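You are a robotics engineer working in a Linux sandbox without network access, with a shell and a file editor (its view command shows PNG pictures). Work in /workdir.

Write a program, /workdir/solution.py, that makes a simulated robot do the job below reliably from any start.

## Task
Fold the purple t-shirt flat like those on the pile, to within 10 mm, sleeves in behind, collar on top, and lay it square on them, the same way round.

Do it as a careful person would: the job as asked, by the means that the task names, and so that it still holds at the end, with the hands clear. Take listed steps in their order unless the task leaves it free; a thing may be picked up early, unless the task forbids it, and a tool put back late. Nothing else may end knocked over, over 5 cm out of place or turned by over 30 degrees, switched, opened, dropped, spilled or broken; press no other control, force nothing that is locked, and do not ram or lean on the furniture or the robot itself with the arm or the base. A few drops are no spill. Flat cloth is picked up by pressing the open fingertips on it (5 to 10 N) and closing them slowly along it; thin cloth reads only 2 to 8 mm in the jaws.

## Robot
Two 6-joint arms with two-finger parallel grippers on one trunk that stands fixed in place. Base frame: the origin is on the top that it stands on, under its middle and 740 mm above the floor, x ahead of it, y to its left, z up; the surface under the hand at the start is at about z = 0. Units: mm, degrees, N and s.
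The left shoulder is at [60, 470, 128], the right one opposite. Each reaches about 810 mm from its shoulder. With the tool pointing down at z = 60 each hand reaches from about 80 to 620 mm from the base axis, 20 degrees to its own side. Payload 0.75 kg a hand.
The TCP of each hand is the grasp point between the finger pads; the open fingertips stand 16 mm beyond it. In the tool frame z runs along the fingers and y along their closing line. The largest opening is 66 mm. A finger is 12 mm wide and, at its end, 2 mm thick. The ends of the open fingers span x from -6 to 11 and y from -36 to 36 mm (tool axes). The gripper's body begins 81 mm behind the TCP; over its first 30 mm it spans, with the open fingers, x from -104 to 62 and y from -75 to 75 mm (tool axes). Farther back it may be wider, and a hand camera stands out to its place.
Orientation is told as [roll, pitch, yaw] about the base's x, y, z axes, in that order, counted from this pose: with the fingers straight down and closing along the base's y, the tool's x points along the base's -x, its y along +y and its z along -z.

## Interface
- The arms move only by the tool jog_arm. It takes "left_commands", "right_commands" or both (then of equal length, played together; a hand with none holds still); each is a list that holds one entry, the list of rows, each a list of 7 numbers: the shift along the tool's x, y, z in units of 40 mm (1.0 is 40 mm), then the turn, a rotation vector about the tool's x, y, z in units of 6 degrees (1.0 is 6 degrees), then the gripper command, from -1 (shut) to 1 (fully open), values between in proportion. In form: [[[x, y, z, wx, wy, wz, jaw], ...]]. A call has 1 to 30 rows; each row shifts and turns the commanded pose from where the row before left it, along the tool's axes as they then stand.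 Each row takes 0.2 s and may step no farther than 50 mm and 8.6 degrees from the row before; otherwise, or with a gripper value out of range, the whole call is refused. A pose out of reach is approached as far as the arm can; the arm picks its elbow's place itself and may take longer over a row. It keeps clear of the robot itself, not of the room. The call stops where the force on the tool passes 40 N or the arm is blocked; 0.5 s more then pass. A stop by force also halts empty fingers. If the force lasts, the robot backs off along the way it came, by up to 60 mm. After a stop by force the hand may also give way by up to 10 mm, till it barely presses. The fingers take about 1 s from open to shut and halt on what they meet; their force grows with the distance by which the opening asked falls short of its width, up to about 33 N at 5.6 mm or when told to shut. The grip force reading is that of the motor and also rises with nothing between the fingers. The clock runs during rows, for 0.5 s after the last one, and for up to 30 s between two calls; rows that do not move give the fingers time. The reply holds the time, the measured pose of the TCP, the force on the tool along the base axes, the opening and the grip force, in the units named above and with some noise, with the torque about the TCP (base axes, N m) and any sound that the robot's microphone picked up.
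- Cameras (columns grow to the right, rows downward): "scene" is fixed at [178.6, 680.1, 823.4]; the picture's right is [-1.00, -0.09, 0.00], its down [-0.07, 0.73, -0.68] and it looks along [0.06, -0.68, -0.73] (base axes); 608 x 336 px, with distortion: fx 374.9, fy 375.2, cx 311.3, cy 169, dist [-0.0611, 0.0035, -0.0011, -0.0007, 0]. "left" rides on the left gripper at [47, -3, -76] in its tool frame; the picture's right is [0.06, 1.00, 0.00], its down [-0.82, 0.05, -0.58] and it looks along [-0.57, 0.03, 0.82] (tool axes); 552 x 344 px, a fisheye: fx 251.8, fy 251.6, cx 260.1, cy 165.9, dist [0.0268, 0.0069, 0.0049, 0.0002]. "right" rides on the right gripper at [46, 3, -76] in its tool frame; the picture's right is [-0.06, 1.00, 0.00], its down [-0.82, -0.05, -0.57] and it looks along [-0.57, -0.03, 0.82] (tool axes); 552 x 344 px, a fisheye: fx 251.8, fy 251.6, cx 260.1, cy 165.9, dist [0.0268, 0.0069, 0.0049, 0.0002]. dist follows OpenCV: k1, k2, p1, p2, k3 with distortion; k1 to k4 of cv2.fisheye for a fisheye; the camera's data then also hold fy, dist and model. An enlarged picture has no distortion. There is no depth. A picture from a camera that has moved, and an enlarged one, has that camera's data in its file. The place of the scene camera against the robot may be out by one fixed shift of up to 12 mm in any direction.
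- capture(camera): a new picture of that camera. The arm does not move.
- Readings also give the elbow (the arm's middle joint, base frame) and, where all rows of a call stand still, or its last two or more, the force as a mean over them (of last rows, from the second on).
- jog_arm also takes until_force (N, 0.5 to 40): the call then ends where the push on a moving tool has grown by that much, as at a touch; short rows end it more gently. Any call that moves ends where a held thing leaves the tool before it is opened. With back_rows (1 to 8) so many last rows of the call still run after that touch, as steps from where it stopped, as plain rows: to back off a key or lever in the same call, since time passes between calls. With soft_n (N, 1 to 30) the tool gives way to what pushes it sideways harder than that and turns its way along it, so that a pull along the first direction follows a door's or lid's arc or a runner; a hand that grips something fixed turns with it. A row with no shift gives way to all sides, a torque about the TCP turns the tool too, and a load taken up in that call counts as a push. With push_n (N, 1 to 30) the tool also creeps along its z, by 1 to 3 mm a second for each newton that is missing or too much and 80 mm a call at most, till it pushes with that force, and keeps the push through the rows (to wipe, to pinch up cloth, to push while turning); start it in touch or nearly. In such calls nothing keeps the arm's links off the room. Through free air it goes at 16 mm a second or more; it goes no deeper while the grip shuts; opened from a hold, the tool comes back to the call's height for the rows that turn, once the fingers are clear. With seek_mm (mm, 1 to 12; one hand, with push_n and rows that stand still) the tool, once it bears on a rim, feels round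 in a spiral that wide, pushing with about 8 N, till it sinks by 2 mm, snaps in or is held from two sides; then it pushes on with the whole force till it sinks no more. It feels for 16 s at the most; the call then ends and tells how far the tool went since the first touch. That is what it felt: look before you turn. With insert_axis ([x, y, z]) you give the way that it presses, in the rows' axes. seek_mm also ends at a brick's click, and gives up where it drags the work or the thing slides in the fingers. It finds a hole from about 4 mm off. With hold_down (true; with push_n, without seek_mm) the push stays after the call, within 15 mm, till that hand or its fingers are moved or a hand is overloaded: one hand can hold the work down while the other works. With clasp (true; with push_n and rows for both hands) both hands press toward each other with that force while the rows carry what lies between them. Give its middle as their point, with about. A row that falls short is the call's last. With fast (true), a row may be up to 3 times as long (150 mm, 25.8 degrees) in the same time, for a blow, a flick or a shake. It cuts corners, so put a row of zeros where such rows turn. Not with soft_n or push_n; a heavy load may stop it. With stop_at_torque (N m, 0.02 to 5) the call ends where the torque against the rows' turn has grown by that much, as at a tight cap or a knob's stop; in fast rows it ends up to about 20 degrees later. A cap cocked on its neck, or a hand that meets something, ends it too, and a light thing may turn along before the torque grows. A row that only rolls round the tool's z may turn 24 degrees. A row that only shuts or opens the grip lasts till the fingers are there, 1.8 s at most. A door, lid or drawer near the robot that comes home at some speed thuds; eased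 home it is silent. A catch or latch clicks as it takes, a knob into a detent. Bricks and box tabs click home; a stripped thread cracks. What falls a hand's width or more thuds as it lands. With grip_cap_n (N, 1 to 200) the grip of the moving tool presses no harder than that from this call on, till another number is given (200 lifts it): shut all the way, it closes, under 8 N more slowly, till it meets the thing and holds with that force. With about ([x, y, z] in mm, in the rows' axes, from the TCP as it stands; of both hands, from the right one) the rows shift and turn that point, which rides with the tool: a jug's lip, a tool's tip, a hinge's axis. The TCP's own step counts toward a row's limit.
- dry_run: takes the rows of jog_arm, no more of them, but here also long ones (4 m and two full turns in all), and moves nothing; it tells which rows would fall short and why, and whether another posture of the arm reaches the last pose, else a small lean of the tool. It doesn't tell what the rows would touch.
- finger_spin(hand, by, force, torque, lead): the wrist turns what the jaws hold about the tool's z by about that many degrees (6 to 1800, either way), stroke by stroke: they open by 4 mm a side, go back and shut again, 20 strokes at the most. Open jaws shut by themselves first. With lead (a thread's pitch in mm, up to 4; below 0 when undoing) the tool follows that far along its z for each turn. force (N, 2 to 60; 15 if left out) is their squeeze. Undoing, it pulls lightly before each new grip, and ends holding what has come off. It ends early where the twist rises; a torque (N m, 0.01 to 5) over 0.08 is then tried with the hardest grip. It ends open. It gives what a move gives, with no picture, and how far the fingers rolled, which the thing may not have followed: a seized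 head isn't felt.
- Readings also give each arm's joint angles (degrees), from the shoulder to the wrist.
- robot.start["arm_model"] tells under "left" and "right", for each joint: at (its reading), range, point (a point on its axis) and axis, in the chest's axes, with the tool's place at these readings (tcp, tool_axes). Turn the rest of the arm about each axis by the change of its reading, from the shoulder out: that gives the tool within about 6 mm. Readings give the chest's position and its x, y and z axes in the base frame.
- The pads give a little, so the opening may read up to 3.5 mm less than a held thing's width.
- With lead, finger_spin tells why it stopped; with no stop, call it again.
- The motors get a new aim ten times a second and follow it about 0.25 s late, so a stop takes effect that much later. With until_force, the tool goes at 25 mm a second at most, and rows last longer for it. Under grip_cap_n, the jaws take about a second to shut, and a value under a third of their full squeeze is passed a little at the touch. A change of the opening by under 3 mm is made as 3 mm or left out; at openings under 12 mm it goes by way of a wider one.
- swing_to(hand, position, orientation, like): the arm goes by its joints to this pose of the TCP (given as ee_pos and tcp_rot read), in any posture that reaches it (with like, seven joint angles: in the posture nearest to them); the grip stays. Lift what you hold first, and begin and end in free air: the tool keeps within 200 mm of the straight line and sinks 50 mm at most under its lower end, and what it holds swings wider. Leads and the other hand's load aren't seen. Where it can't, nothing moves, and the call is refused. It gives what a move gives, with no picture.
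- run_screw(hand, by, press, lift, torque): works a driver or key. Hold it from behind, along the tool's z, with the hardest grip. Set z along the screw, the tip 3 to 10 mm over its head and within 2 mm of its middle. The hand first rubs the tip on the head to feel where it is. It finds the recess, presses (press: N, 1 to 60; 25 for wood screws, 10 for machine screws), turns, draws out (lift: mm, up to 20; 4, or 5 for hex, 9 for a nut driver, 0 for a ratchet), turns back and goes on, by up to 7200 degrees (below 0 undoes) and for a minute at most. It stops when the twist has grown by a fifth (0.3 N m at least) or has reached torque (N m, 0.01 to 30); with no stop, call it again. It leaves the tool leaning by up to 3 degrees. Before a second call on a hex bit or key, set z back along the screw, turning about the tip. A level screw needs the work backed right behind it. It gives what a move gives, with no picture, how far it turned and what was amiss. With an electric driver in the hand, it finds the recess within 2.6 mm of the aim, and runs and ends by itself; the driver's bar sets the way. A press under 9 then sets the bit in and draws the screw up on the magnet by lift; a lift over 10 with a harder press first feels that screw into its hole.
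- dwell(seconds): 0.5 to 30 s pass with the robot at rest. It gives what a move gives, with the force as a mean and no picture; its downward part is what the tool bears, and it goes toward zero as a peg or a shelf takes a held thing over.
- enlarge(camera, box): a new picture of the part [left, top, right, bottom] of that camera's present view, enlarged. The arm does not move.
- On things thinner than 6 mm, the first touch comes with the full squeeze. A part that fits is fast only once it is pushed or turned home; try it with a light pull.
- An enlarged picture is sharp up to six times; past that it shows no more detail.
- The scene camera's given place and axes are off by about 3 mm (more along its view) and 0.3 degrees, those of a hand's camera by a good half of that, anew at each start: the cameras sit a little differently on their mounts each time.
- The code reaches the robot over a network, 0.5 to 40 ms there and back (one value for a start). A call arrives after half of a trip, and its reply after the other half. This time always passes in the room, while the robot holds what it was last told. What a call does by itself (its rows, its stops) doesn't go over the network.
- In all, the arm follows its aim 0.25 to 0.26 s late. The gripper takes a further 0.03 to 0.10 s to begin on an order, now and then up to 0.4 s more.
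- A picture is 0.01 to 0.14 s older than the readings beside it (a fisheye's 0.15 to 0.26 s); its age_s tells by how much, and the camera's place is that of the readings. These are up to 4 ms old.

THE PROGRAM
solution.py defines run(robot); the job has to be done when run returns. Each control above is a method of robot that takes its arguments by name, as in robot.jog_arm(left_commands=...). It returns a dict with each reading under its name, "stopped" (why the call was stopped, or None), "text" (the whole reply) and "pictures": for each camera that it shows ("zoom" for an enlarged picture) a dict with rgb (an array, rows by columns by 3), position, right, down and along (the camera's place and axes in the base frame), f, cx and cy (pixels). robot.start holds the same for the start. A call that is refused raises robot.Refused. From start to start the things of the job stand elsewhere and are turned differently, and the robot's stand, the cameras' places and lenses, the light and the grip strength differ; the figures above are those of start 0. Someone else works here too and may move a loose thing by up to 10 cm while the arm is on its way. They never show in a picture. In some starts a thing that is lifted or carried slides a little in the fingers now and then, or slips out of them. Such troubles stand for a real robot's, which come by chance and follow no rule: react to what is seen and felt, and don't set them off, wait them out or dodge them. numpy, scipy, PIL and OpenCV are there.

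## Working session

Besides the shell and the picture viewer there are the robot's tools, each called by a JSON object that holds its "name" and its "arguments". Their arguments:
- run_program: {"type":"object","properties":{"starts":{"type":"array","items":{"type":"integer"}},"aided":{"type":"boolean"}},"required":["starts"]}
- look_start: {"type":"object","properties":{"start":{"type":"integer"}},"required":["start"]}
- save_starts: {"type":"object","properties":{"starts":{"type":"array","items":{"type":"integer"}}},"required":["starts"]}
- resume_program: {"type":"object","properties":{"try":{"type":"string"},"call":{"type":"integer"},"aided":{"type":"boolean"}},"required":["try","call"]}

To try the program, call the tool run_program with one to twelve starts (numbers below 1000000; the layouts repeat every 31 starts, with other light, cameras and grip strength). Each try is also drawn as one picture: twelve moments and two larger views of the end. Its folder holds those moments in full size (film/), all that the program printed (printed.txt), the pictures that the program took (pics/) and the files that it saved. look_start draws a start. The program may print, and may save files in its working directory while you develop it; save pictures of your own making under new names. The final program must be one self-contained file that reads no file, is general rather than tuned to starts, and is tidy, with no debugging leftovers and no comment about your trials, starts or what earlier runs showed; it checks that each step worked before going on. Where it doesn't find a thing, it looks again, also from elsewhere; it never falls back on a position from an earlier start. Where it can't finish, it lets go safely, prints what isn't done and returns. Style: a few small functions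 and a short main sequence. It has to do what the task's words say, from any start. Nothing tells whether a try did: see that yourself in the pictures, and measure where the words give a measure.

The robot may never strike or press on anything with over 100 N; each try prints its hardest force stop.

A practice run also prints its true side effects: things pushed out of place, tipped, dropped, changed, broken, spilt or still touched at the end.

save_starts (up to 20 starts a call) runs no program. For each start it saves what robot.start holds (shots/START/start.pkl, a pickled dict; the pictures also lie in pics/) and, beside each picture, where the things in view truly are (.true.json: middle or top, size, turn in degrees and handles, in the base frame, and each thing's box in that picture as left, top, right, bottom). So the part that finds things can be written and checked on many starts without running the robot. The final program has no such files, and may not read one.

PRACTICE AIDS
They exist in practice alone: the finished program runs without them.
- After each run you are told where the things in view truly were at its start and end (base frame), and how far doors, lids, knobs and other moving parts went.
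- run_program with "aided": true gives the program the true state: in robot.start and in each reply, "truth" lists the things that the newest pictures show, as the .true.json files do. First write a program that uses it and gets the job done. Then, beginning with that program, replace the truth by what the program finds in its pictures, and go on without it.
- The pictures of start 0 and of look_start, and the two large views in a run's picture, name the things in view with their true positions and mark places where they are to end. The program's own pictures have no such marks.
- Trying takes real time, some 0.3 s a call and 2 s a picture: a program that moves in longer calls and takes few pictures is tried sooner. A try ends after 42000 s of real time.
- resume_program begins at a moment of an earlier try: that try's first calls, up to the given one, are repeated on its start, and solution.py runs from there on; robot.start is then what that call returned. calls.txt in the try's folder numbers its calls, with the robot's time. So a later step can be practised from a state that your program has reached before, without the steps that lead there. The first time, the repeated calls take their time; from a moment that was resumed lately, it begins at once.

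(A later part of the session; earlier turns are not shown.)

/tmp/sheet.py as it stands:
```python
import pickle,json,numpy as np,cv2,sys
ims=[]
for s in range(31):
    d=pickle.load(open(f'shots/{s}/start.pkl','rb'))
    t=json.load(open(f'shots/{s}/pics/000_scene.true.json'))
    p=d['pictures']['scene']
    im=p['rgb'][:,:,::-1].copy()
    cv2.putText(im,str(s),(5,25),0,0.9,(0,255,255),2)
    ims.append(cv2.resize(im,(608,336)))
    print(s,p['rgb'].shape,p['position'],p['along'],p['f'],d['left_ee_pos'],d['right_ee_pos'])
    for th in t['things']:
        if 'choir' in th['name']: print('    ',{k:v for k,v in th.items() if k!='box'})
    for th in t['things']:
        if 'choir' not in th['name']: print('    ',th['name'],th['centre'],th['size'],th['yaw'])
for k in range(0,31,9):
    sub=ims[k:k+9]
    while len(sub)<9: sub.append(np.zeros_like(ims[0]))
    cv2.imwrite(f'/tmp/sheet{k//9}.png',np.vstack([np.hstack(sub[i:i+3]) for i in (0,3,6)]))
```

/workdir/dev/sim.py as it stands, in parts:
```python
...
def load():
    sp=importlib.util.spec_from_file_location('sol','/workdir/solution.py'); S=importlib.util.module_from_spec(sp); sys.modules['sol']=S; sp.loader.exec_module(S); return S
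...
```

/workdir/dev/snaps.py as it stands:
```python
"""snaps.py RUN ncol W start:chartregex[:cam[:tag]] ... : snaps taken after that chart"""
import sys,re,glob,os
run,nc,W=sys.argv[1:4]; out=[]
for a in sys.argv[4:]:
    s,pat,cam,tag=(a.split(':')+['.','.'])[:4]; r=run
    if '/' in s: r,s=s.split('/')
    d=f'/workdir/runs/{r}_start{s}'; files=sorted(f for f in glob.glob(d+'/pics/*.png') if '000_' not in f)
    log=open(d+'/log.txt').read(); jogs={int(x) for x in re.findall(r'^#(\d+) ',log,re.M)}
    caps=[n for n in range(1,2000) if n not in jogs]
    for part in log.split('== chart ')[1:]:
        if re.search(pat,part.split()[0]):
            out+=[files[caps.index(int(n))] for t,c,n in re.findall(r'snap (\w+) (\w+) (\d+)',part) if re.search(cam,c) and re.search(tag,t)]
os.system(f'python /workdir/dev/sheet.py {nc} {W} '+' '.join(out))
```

```bash
cd /workdir/dev; PILE=1 NOG=1 NOL=1 python charts.py 011 1.15 3 c170 0:end 20:end 26:end 27:end 28:end 30:end; for s in 0 20 26 27 28 30; do grep -h "chart .*_end" ../runs/011_start$s/log.txt | cut -c1-330; done
```

```text
== chart 20_end after call 294 {'centre': [177.0, -197.0, 77.0], 'top_z': 102.0, 'own_corners': [[251.0, -162.0, 72.0], [295.0, -229.0, 67.0], [199.0, -166.0, 96.0], [178.0, -171.0, 75.0]], 'lies_open': 0.28, 'neck': [287.0, -183.0, 64.0]}
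== chart 14_end after call 202 {'centre': [202.0, -166.0, 73.0], 'top_z': 95.0, 'own_corners': [[262.0, -85.0, 64.0], [254.0, -247.0, 42.0], [309.0, -194.0, 52.0], [237.0, -173.0, 73.0]], 'lies_open': 0.33, 'neck': [307.0, -124.0, 43.0]}
== chart 16_end after call 236 {'centre': [244.0, -181.0, 74.0], 'top_z': 101.0, 'own_corners': [[353.0, -147.0, 24.0], [272.0, -304.0, 64.0], [267.0, -202.0, 81.0], [326.0, -201.0, 71.0]], 'lies_open': 0.31, 'neck': [333.0, -239.0, 58.0]}
== chart 15_end after call 217 {'centre': [245.0, -226.0, 85.0], 'top_z': 122.0, 'own_corners': [[323.0, -163.0, 56.0], [277.0, -209.0, 66.0], [306.0, -228.0, 72.0], [310.0, -228.0, 63.0]], 'lies_open': 0.22, 'neck': [329.0, -201.0, 62.0]}
== chart 14_end after call 206 {'centre': [113.0, -234.0, 73.0], 'top_z': 99.0, 'own_corners': [[199.0, -123.0, 76.0], [220.0, -306.0, 43.0], [152.0, -219.0, 78.0], [157.0, -245.0, 70.0]], 'lies_open': 0.3, 'neck': [218.0, -206.0, 71.0]}
== chart 15_end after call 218 {'centre': [171.0, -209.0, 82.0], 'top_z': 121.0, 'own_corners': [[235.0, -144.0, 30.0], [219.0, -146.0, 71.0], [203.0, -222.0, 72.0], [198.0, -228.0, 68.0]], 'lies_open': 0.23, 'neck': [252.0, -213.0, 51.0]}
```

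View /tmp/a.png

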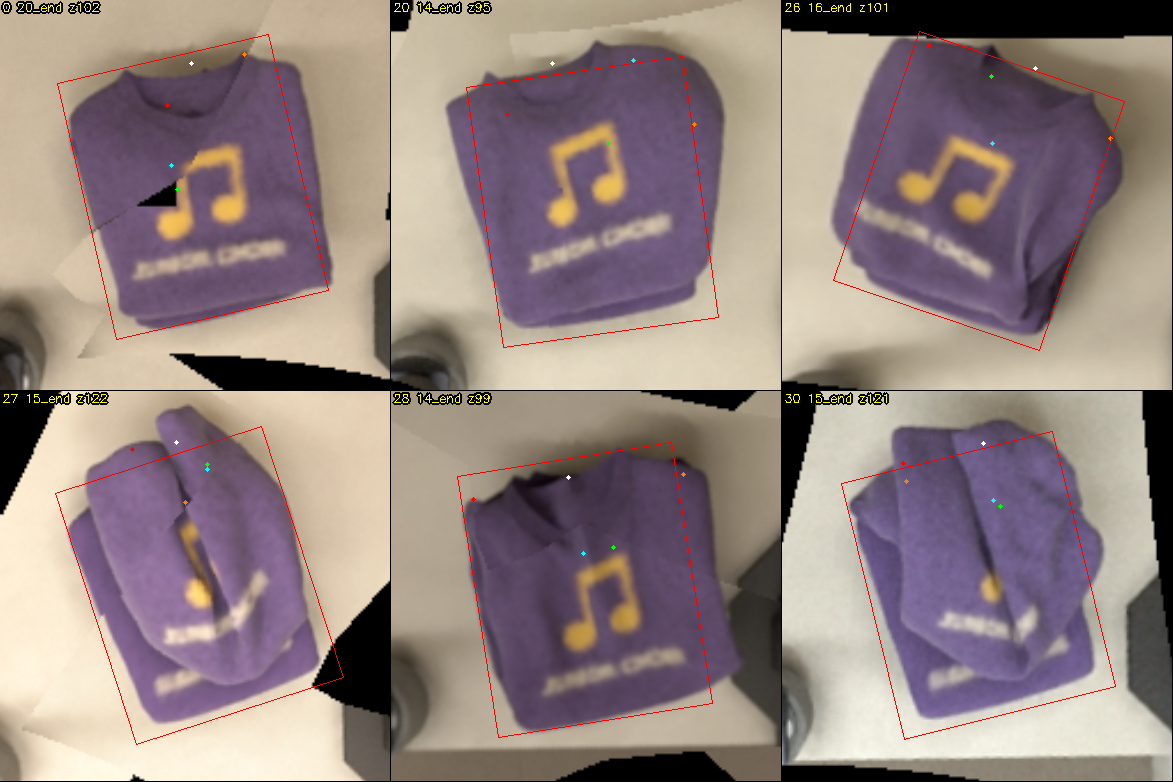

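```bash
cd /workdir/dev; python snaps.py 011 2 552 0:end:.:side 20:end:.:side 26:end:.:side 28:end:.:side; cat sheet.py | head -20
```

```text
import sys,cv2,numpy as np,glob,os
# usage: sheet.py ncol width files...
nc=int(sys.argv[1]); W=int(sys.argv[2]); fs=sys.argv[3:]
ims=[]
for f in fs:
    im=cv2.imread(f)
    if im is None: im=np.zeros((336,608,3),np.uint8)
    H=int(W*float(os.environ.get('AR',0.6))); s=min(W/im.shape[1],H/im.shape[0])
    im=cv2.resize(im,None,fx=s,fy=s,interpolation=cv2.INTER_AREA if s<1 else cv2.INTER_CUBIC)
    o=np.zeros((H,W,3),np.uint8); o[:im.shape[0],:im.shape[1]]=im[:H,:W]
    t=f.split('/'); name=(next((x for x in t if 'start' in x),'').replace('_start','/')+' '+t[-1][:-4])
    cv2.putText(o,name,(3,13),0,0.45,(0,0,0),3); cv2.putText(o,name,(3,13),0,0.45,(0,255,255),1); ims.append(o)
while len(ims)%nc: ims.append(np.zeros_like(ims[0]))
cv2.imwrite('/tmp/a.png',np.vstack([np.hstack(ims[i:i+nc]) for i in range(0,len(ims),nc)]))
```

View /tmp/a.png

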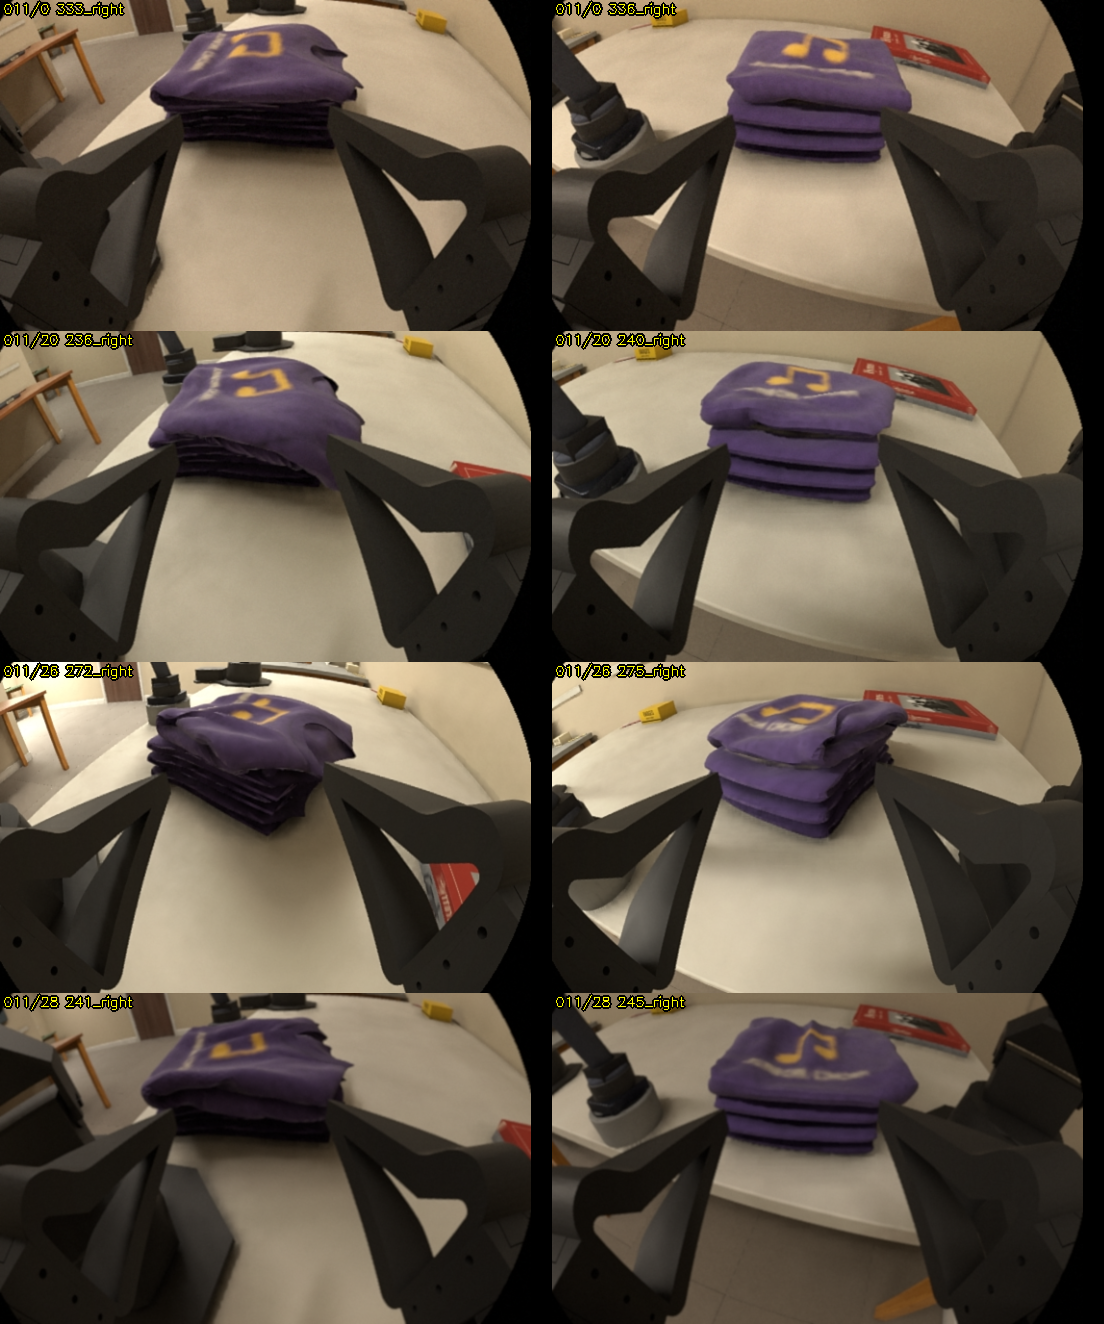

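```bash
cd /workdir/dev; ROW=1 U=250 python folds.py 011 0.62 6 0::'shoulders|sleeve|corner$|half' 20::'shoulders|sleeve|corner$|half' 27::'shoulders|sleeve|corner$|half' 28:'failed':'failed|sleeve|corner$|half' 2>&1 | tail -30; grep -n "def fold" -A14 ../src/job3.py | head -90
```

```text
0 13_shoulders [157, 157, 158, 158, 218, 227, 149] [143, 159, 160, 154, 160, 228, 131] z 32.0
0 14_sleeve [131, 117, 105, 93, 92, 94, 92] [143, 164, 157, 151, 156, 222, 167] z 32.0
0 15_corner [56, 70, 84, 99, 94, 94, 92] [151, 162, 160, 155, 169, 228, 171] z 32.0
0 16_sleeve [57, 70, 86, 101, 97, 96, 92] [145, 142, 121, 98, 92, 91, 88] z 43.0
0 17_corner [60, 77, 90, 101, 97, 96, 96] [55, 53, 72, 84, 91, 93, 90] z 41.0
0 18_half [0, 0, 0, 93, 97, 98, 94] [0, 0, 0, 79, 95, 95, 90] z 47.0
20 06_shoulders [161, 158, 156, 155, 224, 218, 161] [159, 158, 156, 157, 218, 222, 142] z 22.0
20 07_sleeve [130, 124, 114, 103, 97, 96, 87] [161, 160, 154, 154, 216, 222, 155] z 37.0
20 08_corner [54, 69, 79, 86, 93, 96, 85] [166, 164, 158, 154, 217, 225, 149] z 37.0
20 09_sleeve [54, 69, 79, 85, 93, 96, 85] [132, 118, 108, 100, 95, 99, 100] z 37.0
20 10_corner [63, 74, 84, 85, 91, 94, 85] [68, 80, 97, 100, 95, 99, 98] z 36.0
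20 12_half [0, 0, 0, 85, 91, 92, 85] [0, 0, 0, 109, 100, 99, 100] z 44.0
27 08_shoulders [157, 157, 158, 157, 221, 223, 155] [158, 156, 158, 159, 218, 226, 139] z 20.0
27 09_sleeve [133, 122, 113, 102, 96, 91, 85] [158, 154, 158, 158, 216, 226, 127] z 33.0
27 10_corner [61, 68, 70, 77, 85, 87, 87] [138, 139, 149, 150, 224, 210, 125] z 34.0
27 11_sleeve [61, 68, 73, 79, 83, 89, 85] [110, 106, 98, 93, 97, 94, 93] z 32.0
27 12_corner [74, 75, 77, 79, 83, 85, 81] [55, 80, 96, 93, 95, 92, 91] z 32.0
27 13_half [0, 0, 0, 88, 89, 89, 83] [0, 0, 0, 87, 93, 94, 95] z 46.0
28 11_failed [105, 103, 87, 76, 73, 81, 109] [143, 159, 161, 156, 155, 146, 128] z 33.0
28 12_half [131, 120, 92, 0, 0, 0, 0] [166, 171, 174, 0, 0, 0, 0] z 54.0
272:    def fold_side(self, shirt, side):
273-        way = V["side"][side > 0]
274-        print("SIDE", side, way)
275-        either = lambda *what, **how: [{h: self.side_move(shirt, side, *what, **how)} for h in HANDS]
276-        if way == "two":
277-            self.flip({"left": self.side_move(shirt, side, 305, 96, end=12), "right": self.side_move(shirt, side, 20, 88, top=1)})
278-            return self.seen_again(shirt, way)
279-        if way[0] == "c":
280-            self.flip(*either(20, 88, int(way[1:]), top=1.0))
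281-            shirt = self.seen_again(shirt, way)
282-            self.flip(*either(305, 96, end=12))
283-            return self.seen_again(shirt, "cuff")
284-        self.flip(*either(305, 100, -int(way[1:]), end=12))
285-        shirt = self.seen_again(shirt, way)
286-        v = max(range(0, 80, 4), key=lambda v: shirt.reach(side, v) - v / 2) + 18
--
298:    def fold_half(self, shirt):
299-        frame, size = self.strip_frame(shirt)
300-        print("strip", frame, size)  # DBG
301-        moves, inset = {}, V["hinset"]
302-        for hand in HANDS:
303-            u = SIDE[hand] * V["hu"]
304-            grip = frame.world([u, self.near_end(shirt, frame, u) + inset])
305-            moves[hand] = self.arc(grip, frame.world([u, size[1] / 2 - V["short"] - inset]), frame.angle + 180, top=0.8, end=20, lean=V["lean"],
306-                                   opening=inset + 14, slack=0.5, level=2)
307-        self.flip(moves)
308-        return self.look(frame.world(grid([-130, 0, 130], [-50, 100, 250])), "half", 8, shirt)
309-
310-    def transfer(self, shirt):
311-        frame, size = self.strip_frame(shirt)
312-        print("package", frame, size)  # DBG
```

View /tmp/a.png

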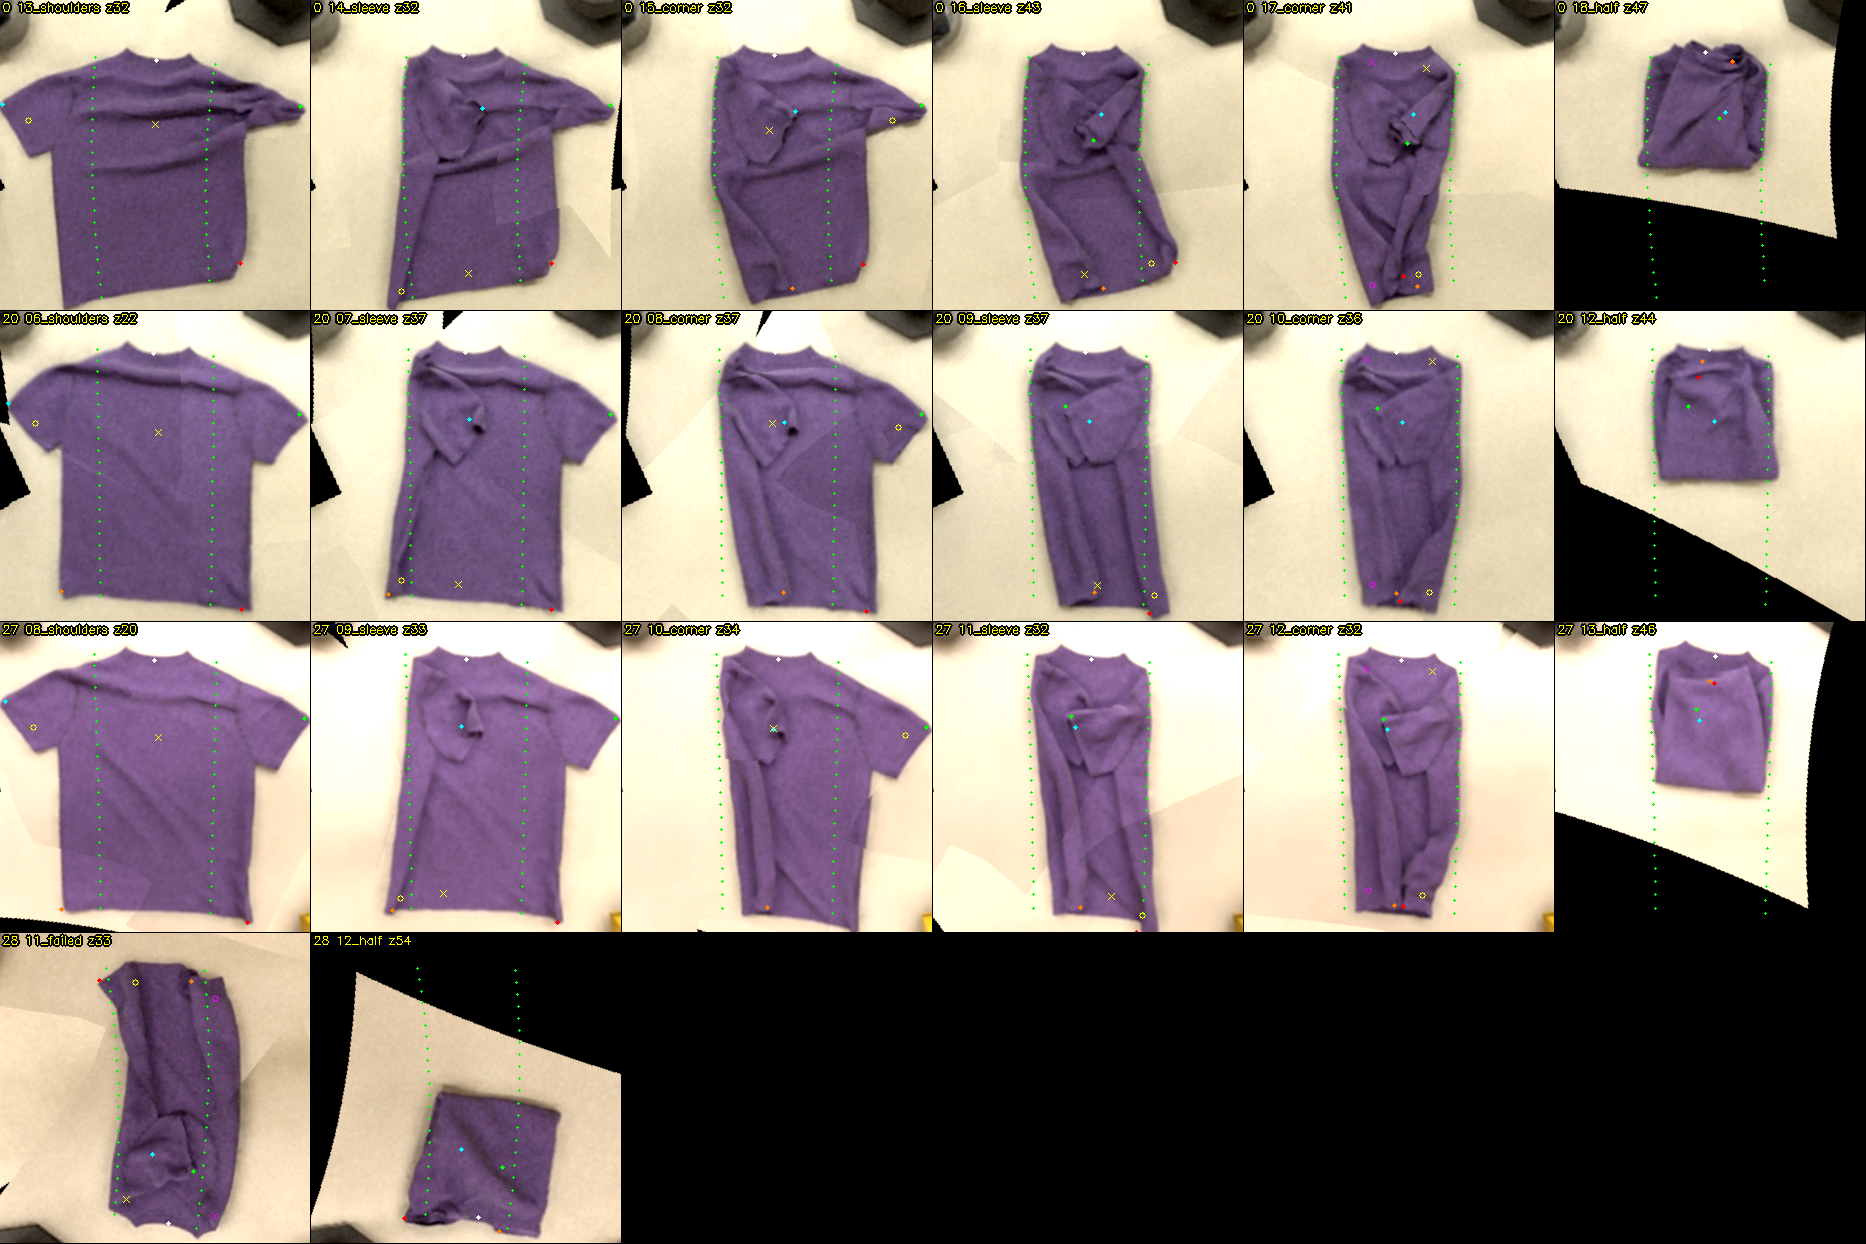

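```bash
cd /workdir/dev; ROW=1 NOL=1 python charts.py 011 0.38 7 40,640,-120,520 1:'corners|shoulders|hem|failed' 9:'corners|shoulders|hem' 14:'corners|shoulders|hem|failed' 6:'corners|shoulders|hem|failed' 12:'corners|shoulders|hem' 24:'corners|shoulders|hem|0._failed'
```

```text
(no output)
```

View /tmp/a.png

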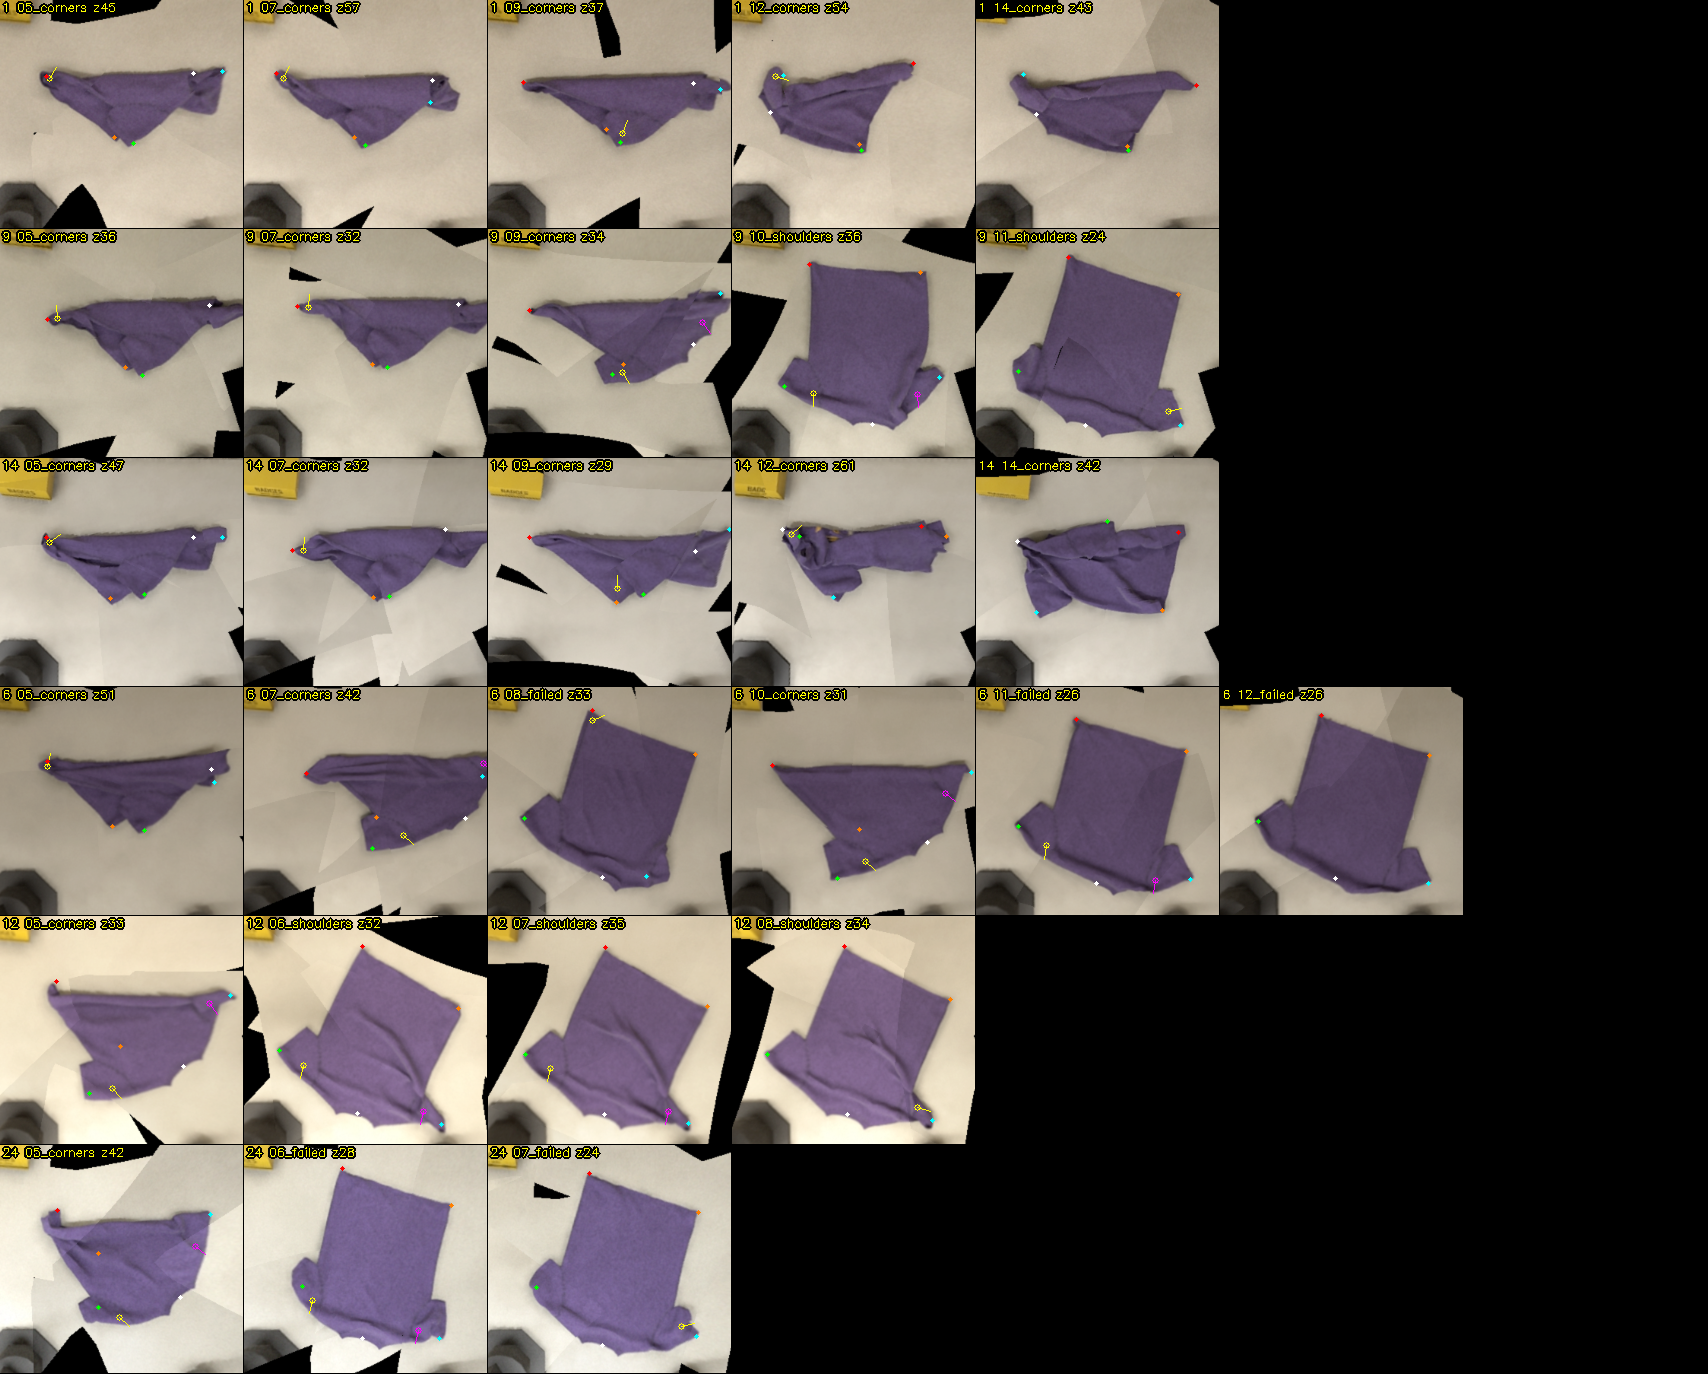

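```bash
cd /workdir/runs; for d in 010_start*; do echo -n "$d: "; grep -h "^SIDE" $d/log.txt | tr '\n' ' '; ls $d | grep '^c[0-9]' | sed 's/^c//; s/.pkl//' | tail -n +4 | tr '\n' ' '; echo; done; python - <<'E'
import pickle
d=pickle.load(open('/workdir/runs/011_start20/c13_pile.pkl','rb')); print(d['pile'])
E
cat 011_start20/printed.txt | cut -c1-400 | head -30; ls ../shots | head -40 | tr '\n' ' '
```

```text
010_start0: SIDE -1 two SIDE 1 c0 04_rope 05_corners 06_shoulders 07_failed 08_c0 09_cuff 10_half 11_end 12_pat 
010_start1: SIDE -1 two SIDE 1 c30 04_rope 05_corners 06_shoulders 07_two 08_c30 09_cuff 10_half 11_end 12_pat 
010_start12: SIDE -1 two SIDE 1 c30 04_rope 05_corners 06_failed 07_failed 08_two 09_c30 10_cuff 11_half 12_end 13_pat 
010_start15: 04_rope 05_corners 06_loosen 07_rope 08_corners 09_rope 10_corners 11_loosen 
010_start16: 04_failed 05_rope 06_corners 07_rope 08_corners 09_loosen 10_rope 11_failed 
010_start19: SIDE -1 two SIDE 1 c15 04_rope 05_corners 06_rope 07_corners 08_shoulders 09_two 10_c15 11_cuff 
010_start2: SIDE -1 two SIDE 1 s30 04_failed 05_rope 06_corners 07_failed 08_two 09_s30 10_corner 
010_start20: SIDE -1 c15 SIDE 1 s0 04_rope 05_corners 06_failed 07_shoulders 08_hem 09_c15 10_cuff 11_s0 12_failed 13_half 14_end 15_pat 
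010_start27: SIDE -1 s30 SIDE 1 c30 04_rope 05_corners 06_shoulders 07_failed 08_shoulders 09_s30 10_corner 11_c30 12_cuff 
010_start7: SIDE -1 two SIDE 1 c15 04_failed 05_rope 06_corners 07_failed 08_two 09_c15 10_cuff 
010_start8: SIDE -1 s30 SIDE 1 c30 04_failed 05_failed 06_rope 07_corners 08_rope 09_corners 10_failed 11_s30 12_corner 13_c30 14_cuff 15_half 16_end 17_pat 
010_start9: SIDE -1 two SIDE 1 c0 04_rope 05_corners 06_failed 07_two 08_c0 09_cuff 10_half 11_end 12_pat 
{'name': 'folded purple t-shirt', 'centre': [186.0, -159.0, 52.0], 'size': [189.0, 229.0, 21.0], 'yaw': -82.0, 'tilt': 0, 'foot_top_z': [42.0, 62.0]}
0 1 10 11 12 13 14 15 16 17 18 19 2 20 21 22 23 24 25 26 27 28 29 3 30 4 5 6 7 8 9 
```

```bash
cd /workdir/dev; ROW=1 U=235 python folds.py 010 0.6 5 1:'06_':'.' 12:'07_':'.' 19:'08_':'.' 7:'07_':'.' 9:'06_':'.' 2>&1 | cut -c1-120
```

```text
1 06_shoulders [159, 155, 156, 159, 221, 220, 151] [159, 158, 158, 157, 191, 205, 158] z 26.0
1 07_two [113, 115, 112, 102, 94, 89, 84] [145, 149, 145, 146, 191, 197, 154] z 32.0
1 08_c30 [104, 108, 107, 100, 92, 87, 82] [20, 86, 121, 144, 199, 195, 146] z 38.0
1 09_cuff [104, 109, 108, 100, 92, 87, 82] [26, 83, 85, 80, 90, 97, 97] z 37.0
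1 10_half [0, 0, 0, 109, 97, 84, 78] [0, 0, 0, 96, 100, 101, 106] z 51.0
12 07_failed [157, 159, 159, 153, 184, 188, 150] [151, 160, 158, 156, 180, 167, 152] z 31.0
12 08_two [89, 113, 115, 112, 105, 96, 89] [151, 151, 149, 150, 178, 169, 152] z 45.0
12 09_c30 [80, 107, 109, 107, 101, 93, 83] [35, 84, 138, 147, 174, 167, 130] z 45.0
12 10_cuff [78, 104, 109, 109, 101, 91, 83] [43, 90, 121, 119, 113, 110, 103] z 45.0
12 11_half [0, 0, 0, 96, 103, 107, 94] [0, 0, 0, 0, 121, 110, 99] z 57.0
19 08_shoulders [159, 159, 158, 156, 219, 214, 148] [164, 158, 157, 157, 219, 219, 144] z 24.0
19 09_two [62, 85, 96, 99, 99, 95, 91] [171, 162, 157, 157, 219, 219, 144] z 26.0
19 10_c15 [66, 85, 96, 97, 97, 91, 87] [85, 102, 122, 140, 215, 205, 132] z 32.0
19 11_cuff [66, 85, 96, 97, 94, 92, 87] [85, 95, 88, 87, 86, 85, 85] z 40.0
7 07_failed [156, 155, 156, 162, 215, 215, 143] [158, 156, 160, 158, 217, 206, 158] z 36.0
7 08_two [85, 111, 106, 101, 97, 95, 91] [164, 165, 166, 163, 217, 204, 162] z 37.0
7 09_c15 [84, 111, 106, 101, 95, 92, 91] [66, 102, 125, 138, 221, 211, 162] z 35.0
7 10_cuff [85, 114, 110, 109, 108, 103, 102] [72, 102, 105, 108, 99, 97, 103] z 47.0
9 06_failed [155, 159, 157, 153, 154, 234, 138] [158, 158, 155, 155, 222, 226, 140] z 31.0
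9 07_two [96, 111, 107, 105, 94, 89, 87] [168, 162, 157, 157, 222, 224, 144] z 44.0
9 08_c0 [101, 110, 107, 103, 92, 85, 80] [132, 143, 148, 151, 236, 196, 130] z 40.0
9 09_cuff [101, 112, 112, 110, 109, 107, 97] [99, 96, 89, 86, 87, 88, 96] z 39.0
9 10_half [0, 0, 0, 121, 107, 103, 89] [0, 0, 0, 91, 92, 96, 102] z 57.0
```

View /tmp/a.png

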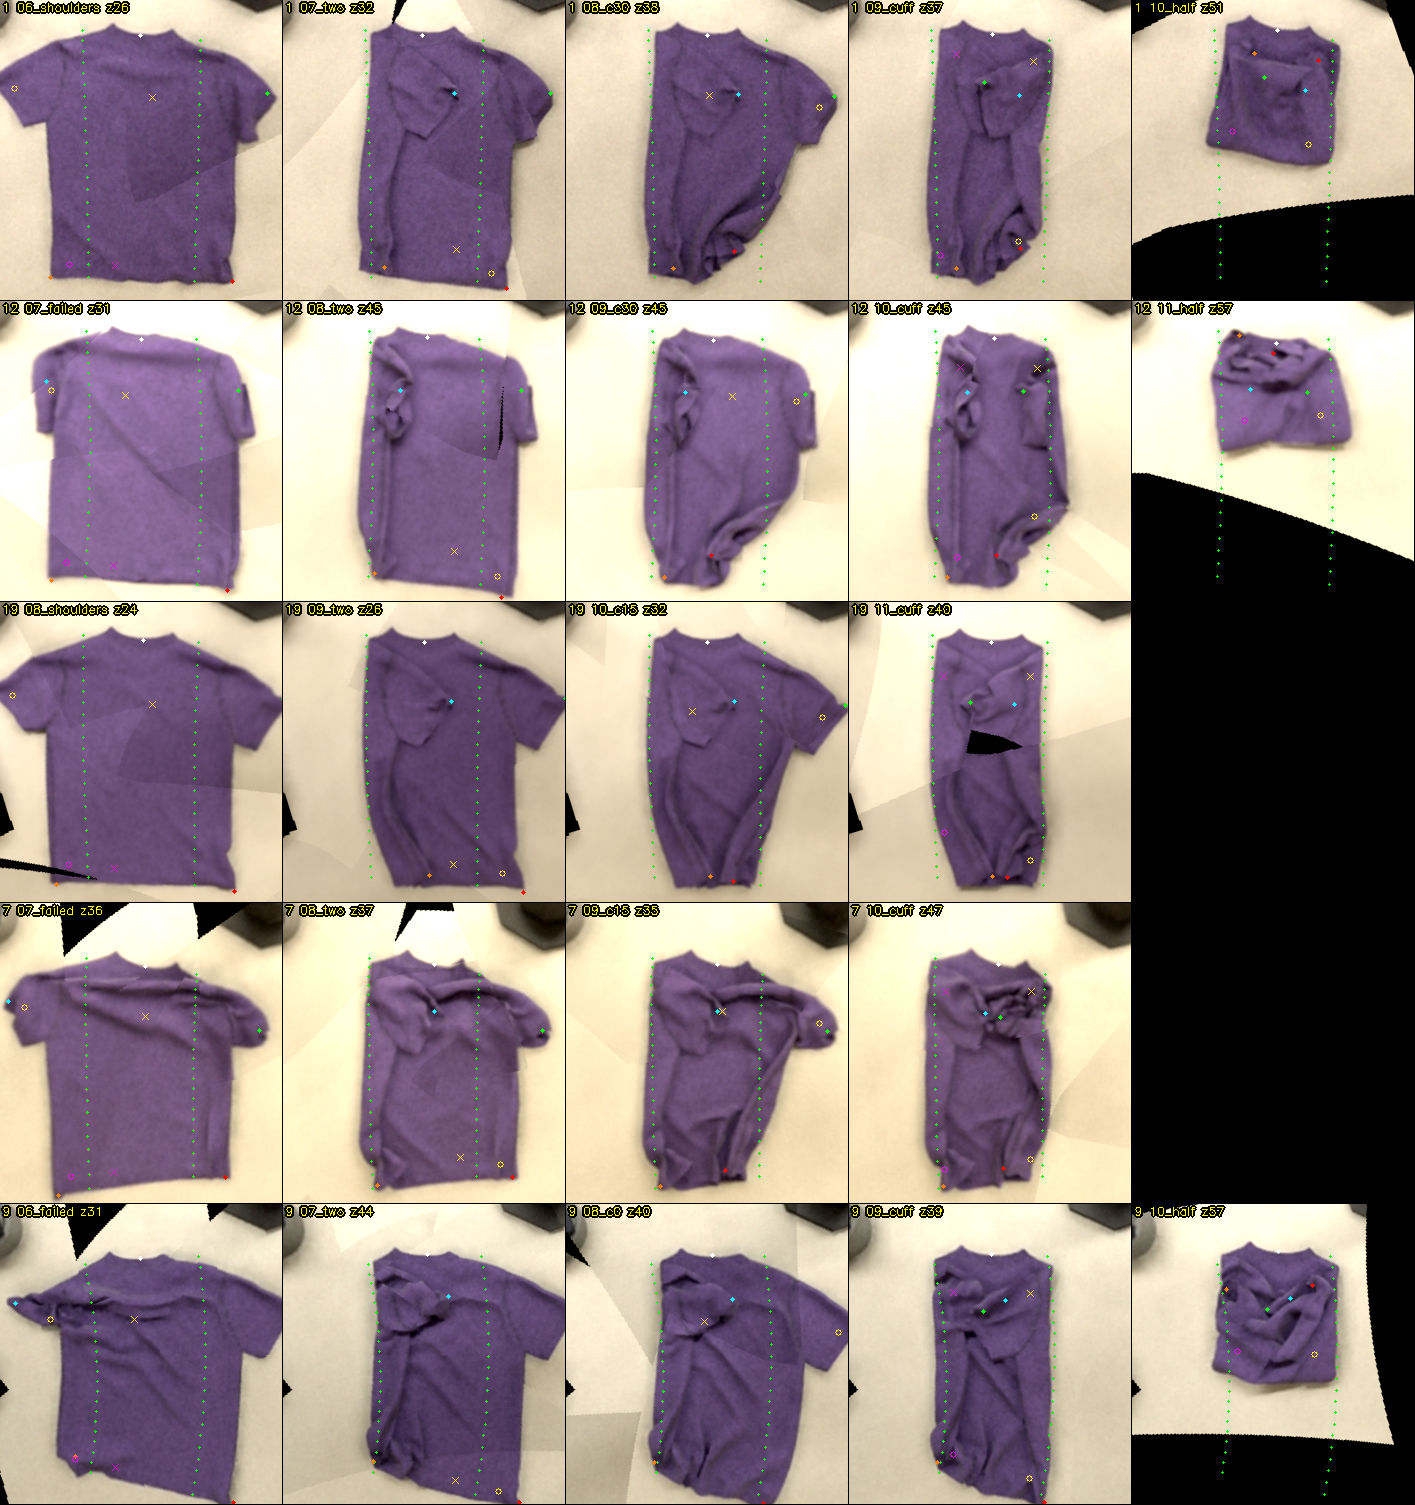

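```bash
cd /workdir/runs; grep -h "== chart 0[68]_\(sh\|fa\)" 011_start{20,27,30}/log.txt | cut -c1-60; grep -h "== chart 08" 010_start19/log.txt | cut -c1-60; sed -n 93,97p 011_start20/calls.txt | cut -c1-200; cat 011_start20/printed.txt | head; grep -h "^#" 011_start20/log.txt | awk '{for(i=1;i<=NF;i++) if($i ~ /^real=/){split($i,a,"="); n=split($2,b,"<"); t[$2]+=a[2]}} END{for(k in t) print t[k], k}' | sort -rn | head -24; sed -n 1,200p ../dev/sim.py | head -80
```

```text
== chart 06_shoulders after call 112 {'centre': [304.0, 167.
== chart 08_shoulders after call 142 {'centre': [312.0, 164.
== chart 08_failed after call 141 {'centre': [305.0, 172.0, 
== chart 08_shoulders after call 144 {'top_z': 24.0, 'own_co
93 168.5 s capture
94 170.4 s jog_arm
95 170.4 s capture
96 176.6 s jog_arm
97 177.8 s jog_arm
191 follow<stretch<lay
129 carry<drag_out<loosen
97 carry<drag_out<lay_by_corners
95 pinch<lay_by_corners<unfold
91 touch<pinch<lay_by_corners<unfold
84 carry<transfer
79 recover<<module>
72 touch<pinch<carry<flip
70 pinch<carry<drag_out<lay_by_corners
67 carry<flip<fold_sleeve
64 follow<lay<lay_by_corners
61 pinch<carry<flip<fold_corner
61 carry<flip<fold_corner
60 pinch<carry<flip<fold_sleeve
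57 rise<release<flip<fold_corner
56 rise<release<flip<fold_sleeve
55 take<cover<lay_by_corners<unfold
53 pinch<carry<flip<fold_half
53 follow<lay<lay_by_shoulders
45 rise<release<transfer
45 pinch<carry<drag_out<loosen
43 pinch<carry<transfer
37 take<sight_print<calibrate<find_pile
37 pinch<take<lay_by_shoulders<unfold
"""kinematic stand-in with a flat painted table: python sim.py START"""
import sys,os,pickle,json,importlib.util,numpy as np,cv2
sys.path.insert(0,'/workdir/dev'); import lib
from lib import A,Ro,R0,SH
class Sim:
    class Refused(Exception): pass
    def __init__(s,n,S):
        s.S=S; s.start=pickle.load(open(f'/workdir/shots/{n}/start.pkl','rb')); s.start['truth']=json.load(open(f'/workdir/shots/{n}/pics/000_scene.true.json'))['things']
        s.r=dict(s.start); s.P={h:list(lib.pose(s.r,h)) for h in SH}; s.rng=np.random.default_rng(n)
        s.d={h:np.r_[0,0,0,s.rng.uniform(-4,4,3)] for h in SH}; s.log=[]
        s.mount={h:(s.P[h][1].T@(c['position']-s.P[h][0]),s.P[h][1].T@np.c_[c['right'],c['down'],c['along']]) for h,c in s.start['pictures'].items() if h in SH}
        t=max([t for t in s.start['truth'] if 'folded' in t['name']],key=lambda t:t['centre'][2]); s.pile=S.Frame(A(t['centre'][:2]),t['yaw']+90)
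        s.shapes=[A([t for t in s.start['truth'] if 'choir' in t['name']][0]['corners'])[:,:2]]
        F=S.Frame; P=S.PATTERN; box=lambda a,b,c,d:A([[a,c],[b,c],[b,d],[a,d]],float); f=F(A([505.,110]),161); g=F(A([190.,230]),-21)
        rope=[A([[345,520],[290,200],[340,90],[400,250]],float)]; tri=[F(A([627.,236]),207).world(np.c_[P[:,0],P[:,1].clip(200,500)])]
        clip=lambda a,b,c=0:[f.world(np.c_[P[:,0].clip(a,b),P[:,1].clip(c,500)])]
        s.script=[rope,tri,clip(-300,300)]; s.clip=clip; s.tail=True
        s.tri=F(A([520.,60]),140)
    def jog_arm(s,**k):
        r=dict(s.r); r['text']=''; s.log.append(k)
        for h in SH:
            for row in k.get(h+'_commands',[[]])[0]:
                assert np.linalg.norm(row[:3])*40<=50 and np.linalg.norm(row[3:6])*6<=8.6 and abs(row[6])<=1,row
                p,R=s.P[h]; s.P[h]=[p+R@row[:3]*40,R@Ro.from_rotvec(A(row[3:6])*6,degrees=True).as_matrix()]
                if not lib.ok(h,*s.P[h],0): print('   sim: unreachable',h,s.P[h][0].round(),lib.ik(h,*s.P[h]))
                r[h+'_finger_gap']=max(3,33*(row[6]+1))
            r[h+'_ee_pos']=s.P[h][0].round(1).tolist(); r[h+'_tcp_rot']=Ro.from_matrix(s.P[h][1]@R0).as_euler('xyz',degrees=True).round(1).tolist()
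        if any(s.r[h+'_finger_gap']<4<r[h+'_finger_gap'] for h in SH) and s.script: s.shapes=s.script.pop(0)
        elif not s.script and any(s.r[h+'_finger_gap']<4<r[h+'_finger_gap'] for h in SH):
            import traceback; fr=sys._getframe(); L={}
            while fr: L[fr.f_code.co_name]=fr.f_locals; fr=fr.f_back
            if 'fold_corner' in L: s.shapes=s.clip(-92,300) if L['fold_corner']['side']<0 else s.clip(-92,92)
            if 'fold_half' in L: s.shapes=s.clip(-92,92,205)
            if 'transfer' in L: s.shapes=[]
        r['time']+=0.5+0.2*max(len(k.get(h+'_commands',[[]])[0]) for h in SH); s.r=r; return r
    def capture(s,camera):
        if camera=='scene': return {}
        h=camera; p,R=s.P[h]; t,R=s.S.forward(h,s.S.inverse(h,p+16*R[:,2],R)+s.d[h]); p=t-16*R[:,2]
        c=dict(s.start['pictures'][h]); c['position']=p+R@s.mount[h][0]; c['right'],c['down'],c['along']=(R@s.mount[h][1]).T
        im=np.full((344*2,552*2,3),(200,190,170),np.uint8)
        def poly(P,z,col):
            P=np.concatenate([np.linspace(a,b,12) for a,b in zip(P,np.roll(P,-1,0))]); u=lib.project(c,np.c_[P,np.full(len(P),z)])
            cv2.fillPoly(im,[((u*2+.5)*16).astype(np.int32)],col,cv2.LINE_AA,4)
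        box=lambda a,b,v=0:s.pile.world(A([[-a,v-b],[a,v-b],[a,v+b],[-a,v+b]]))
        for P in s.shapes: poly(P,3,(90,60,130))
        poly(box(94,114),62,(90,60,130)); poly(box(20,22,-19),62,(220,170,60)); poly(box(67,5,-74),62,(210,200,210))
        c['rgb']=cv2.resize(im,(552,344),interpolation=cv2.INTER_AREA); return {'pictures':{h:c}}
def load():
    sp=importlib.util.spec_from_file_location('sol','/workdir/solution.py'); S=importlib.util.module_from_spec(sp); sys.modules['sol']=S; sp.loader.exec_module(S); return S
if __name__=='__main__':
    n=int(sys.argv[1]); os.system(f'rm -rf /tmp/m_start{n}'); os.makedirs(f'/tmp/m_start{n}'); os.chdir(f'/tmp/m_start{n}')
    S=load(); m=Sim(n,S); S.run(m); print(m.d)
```

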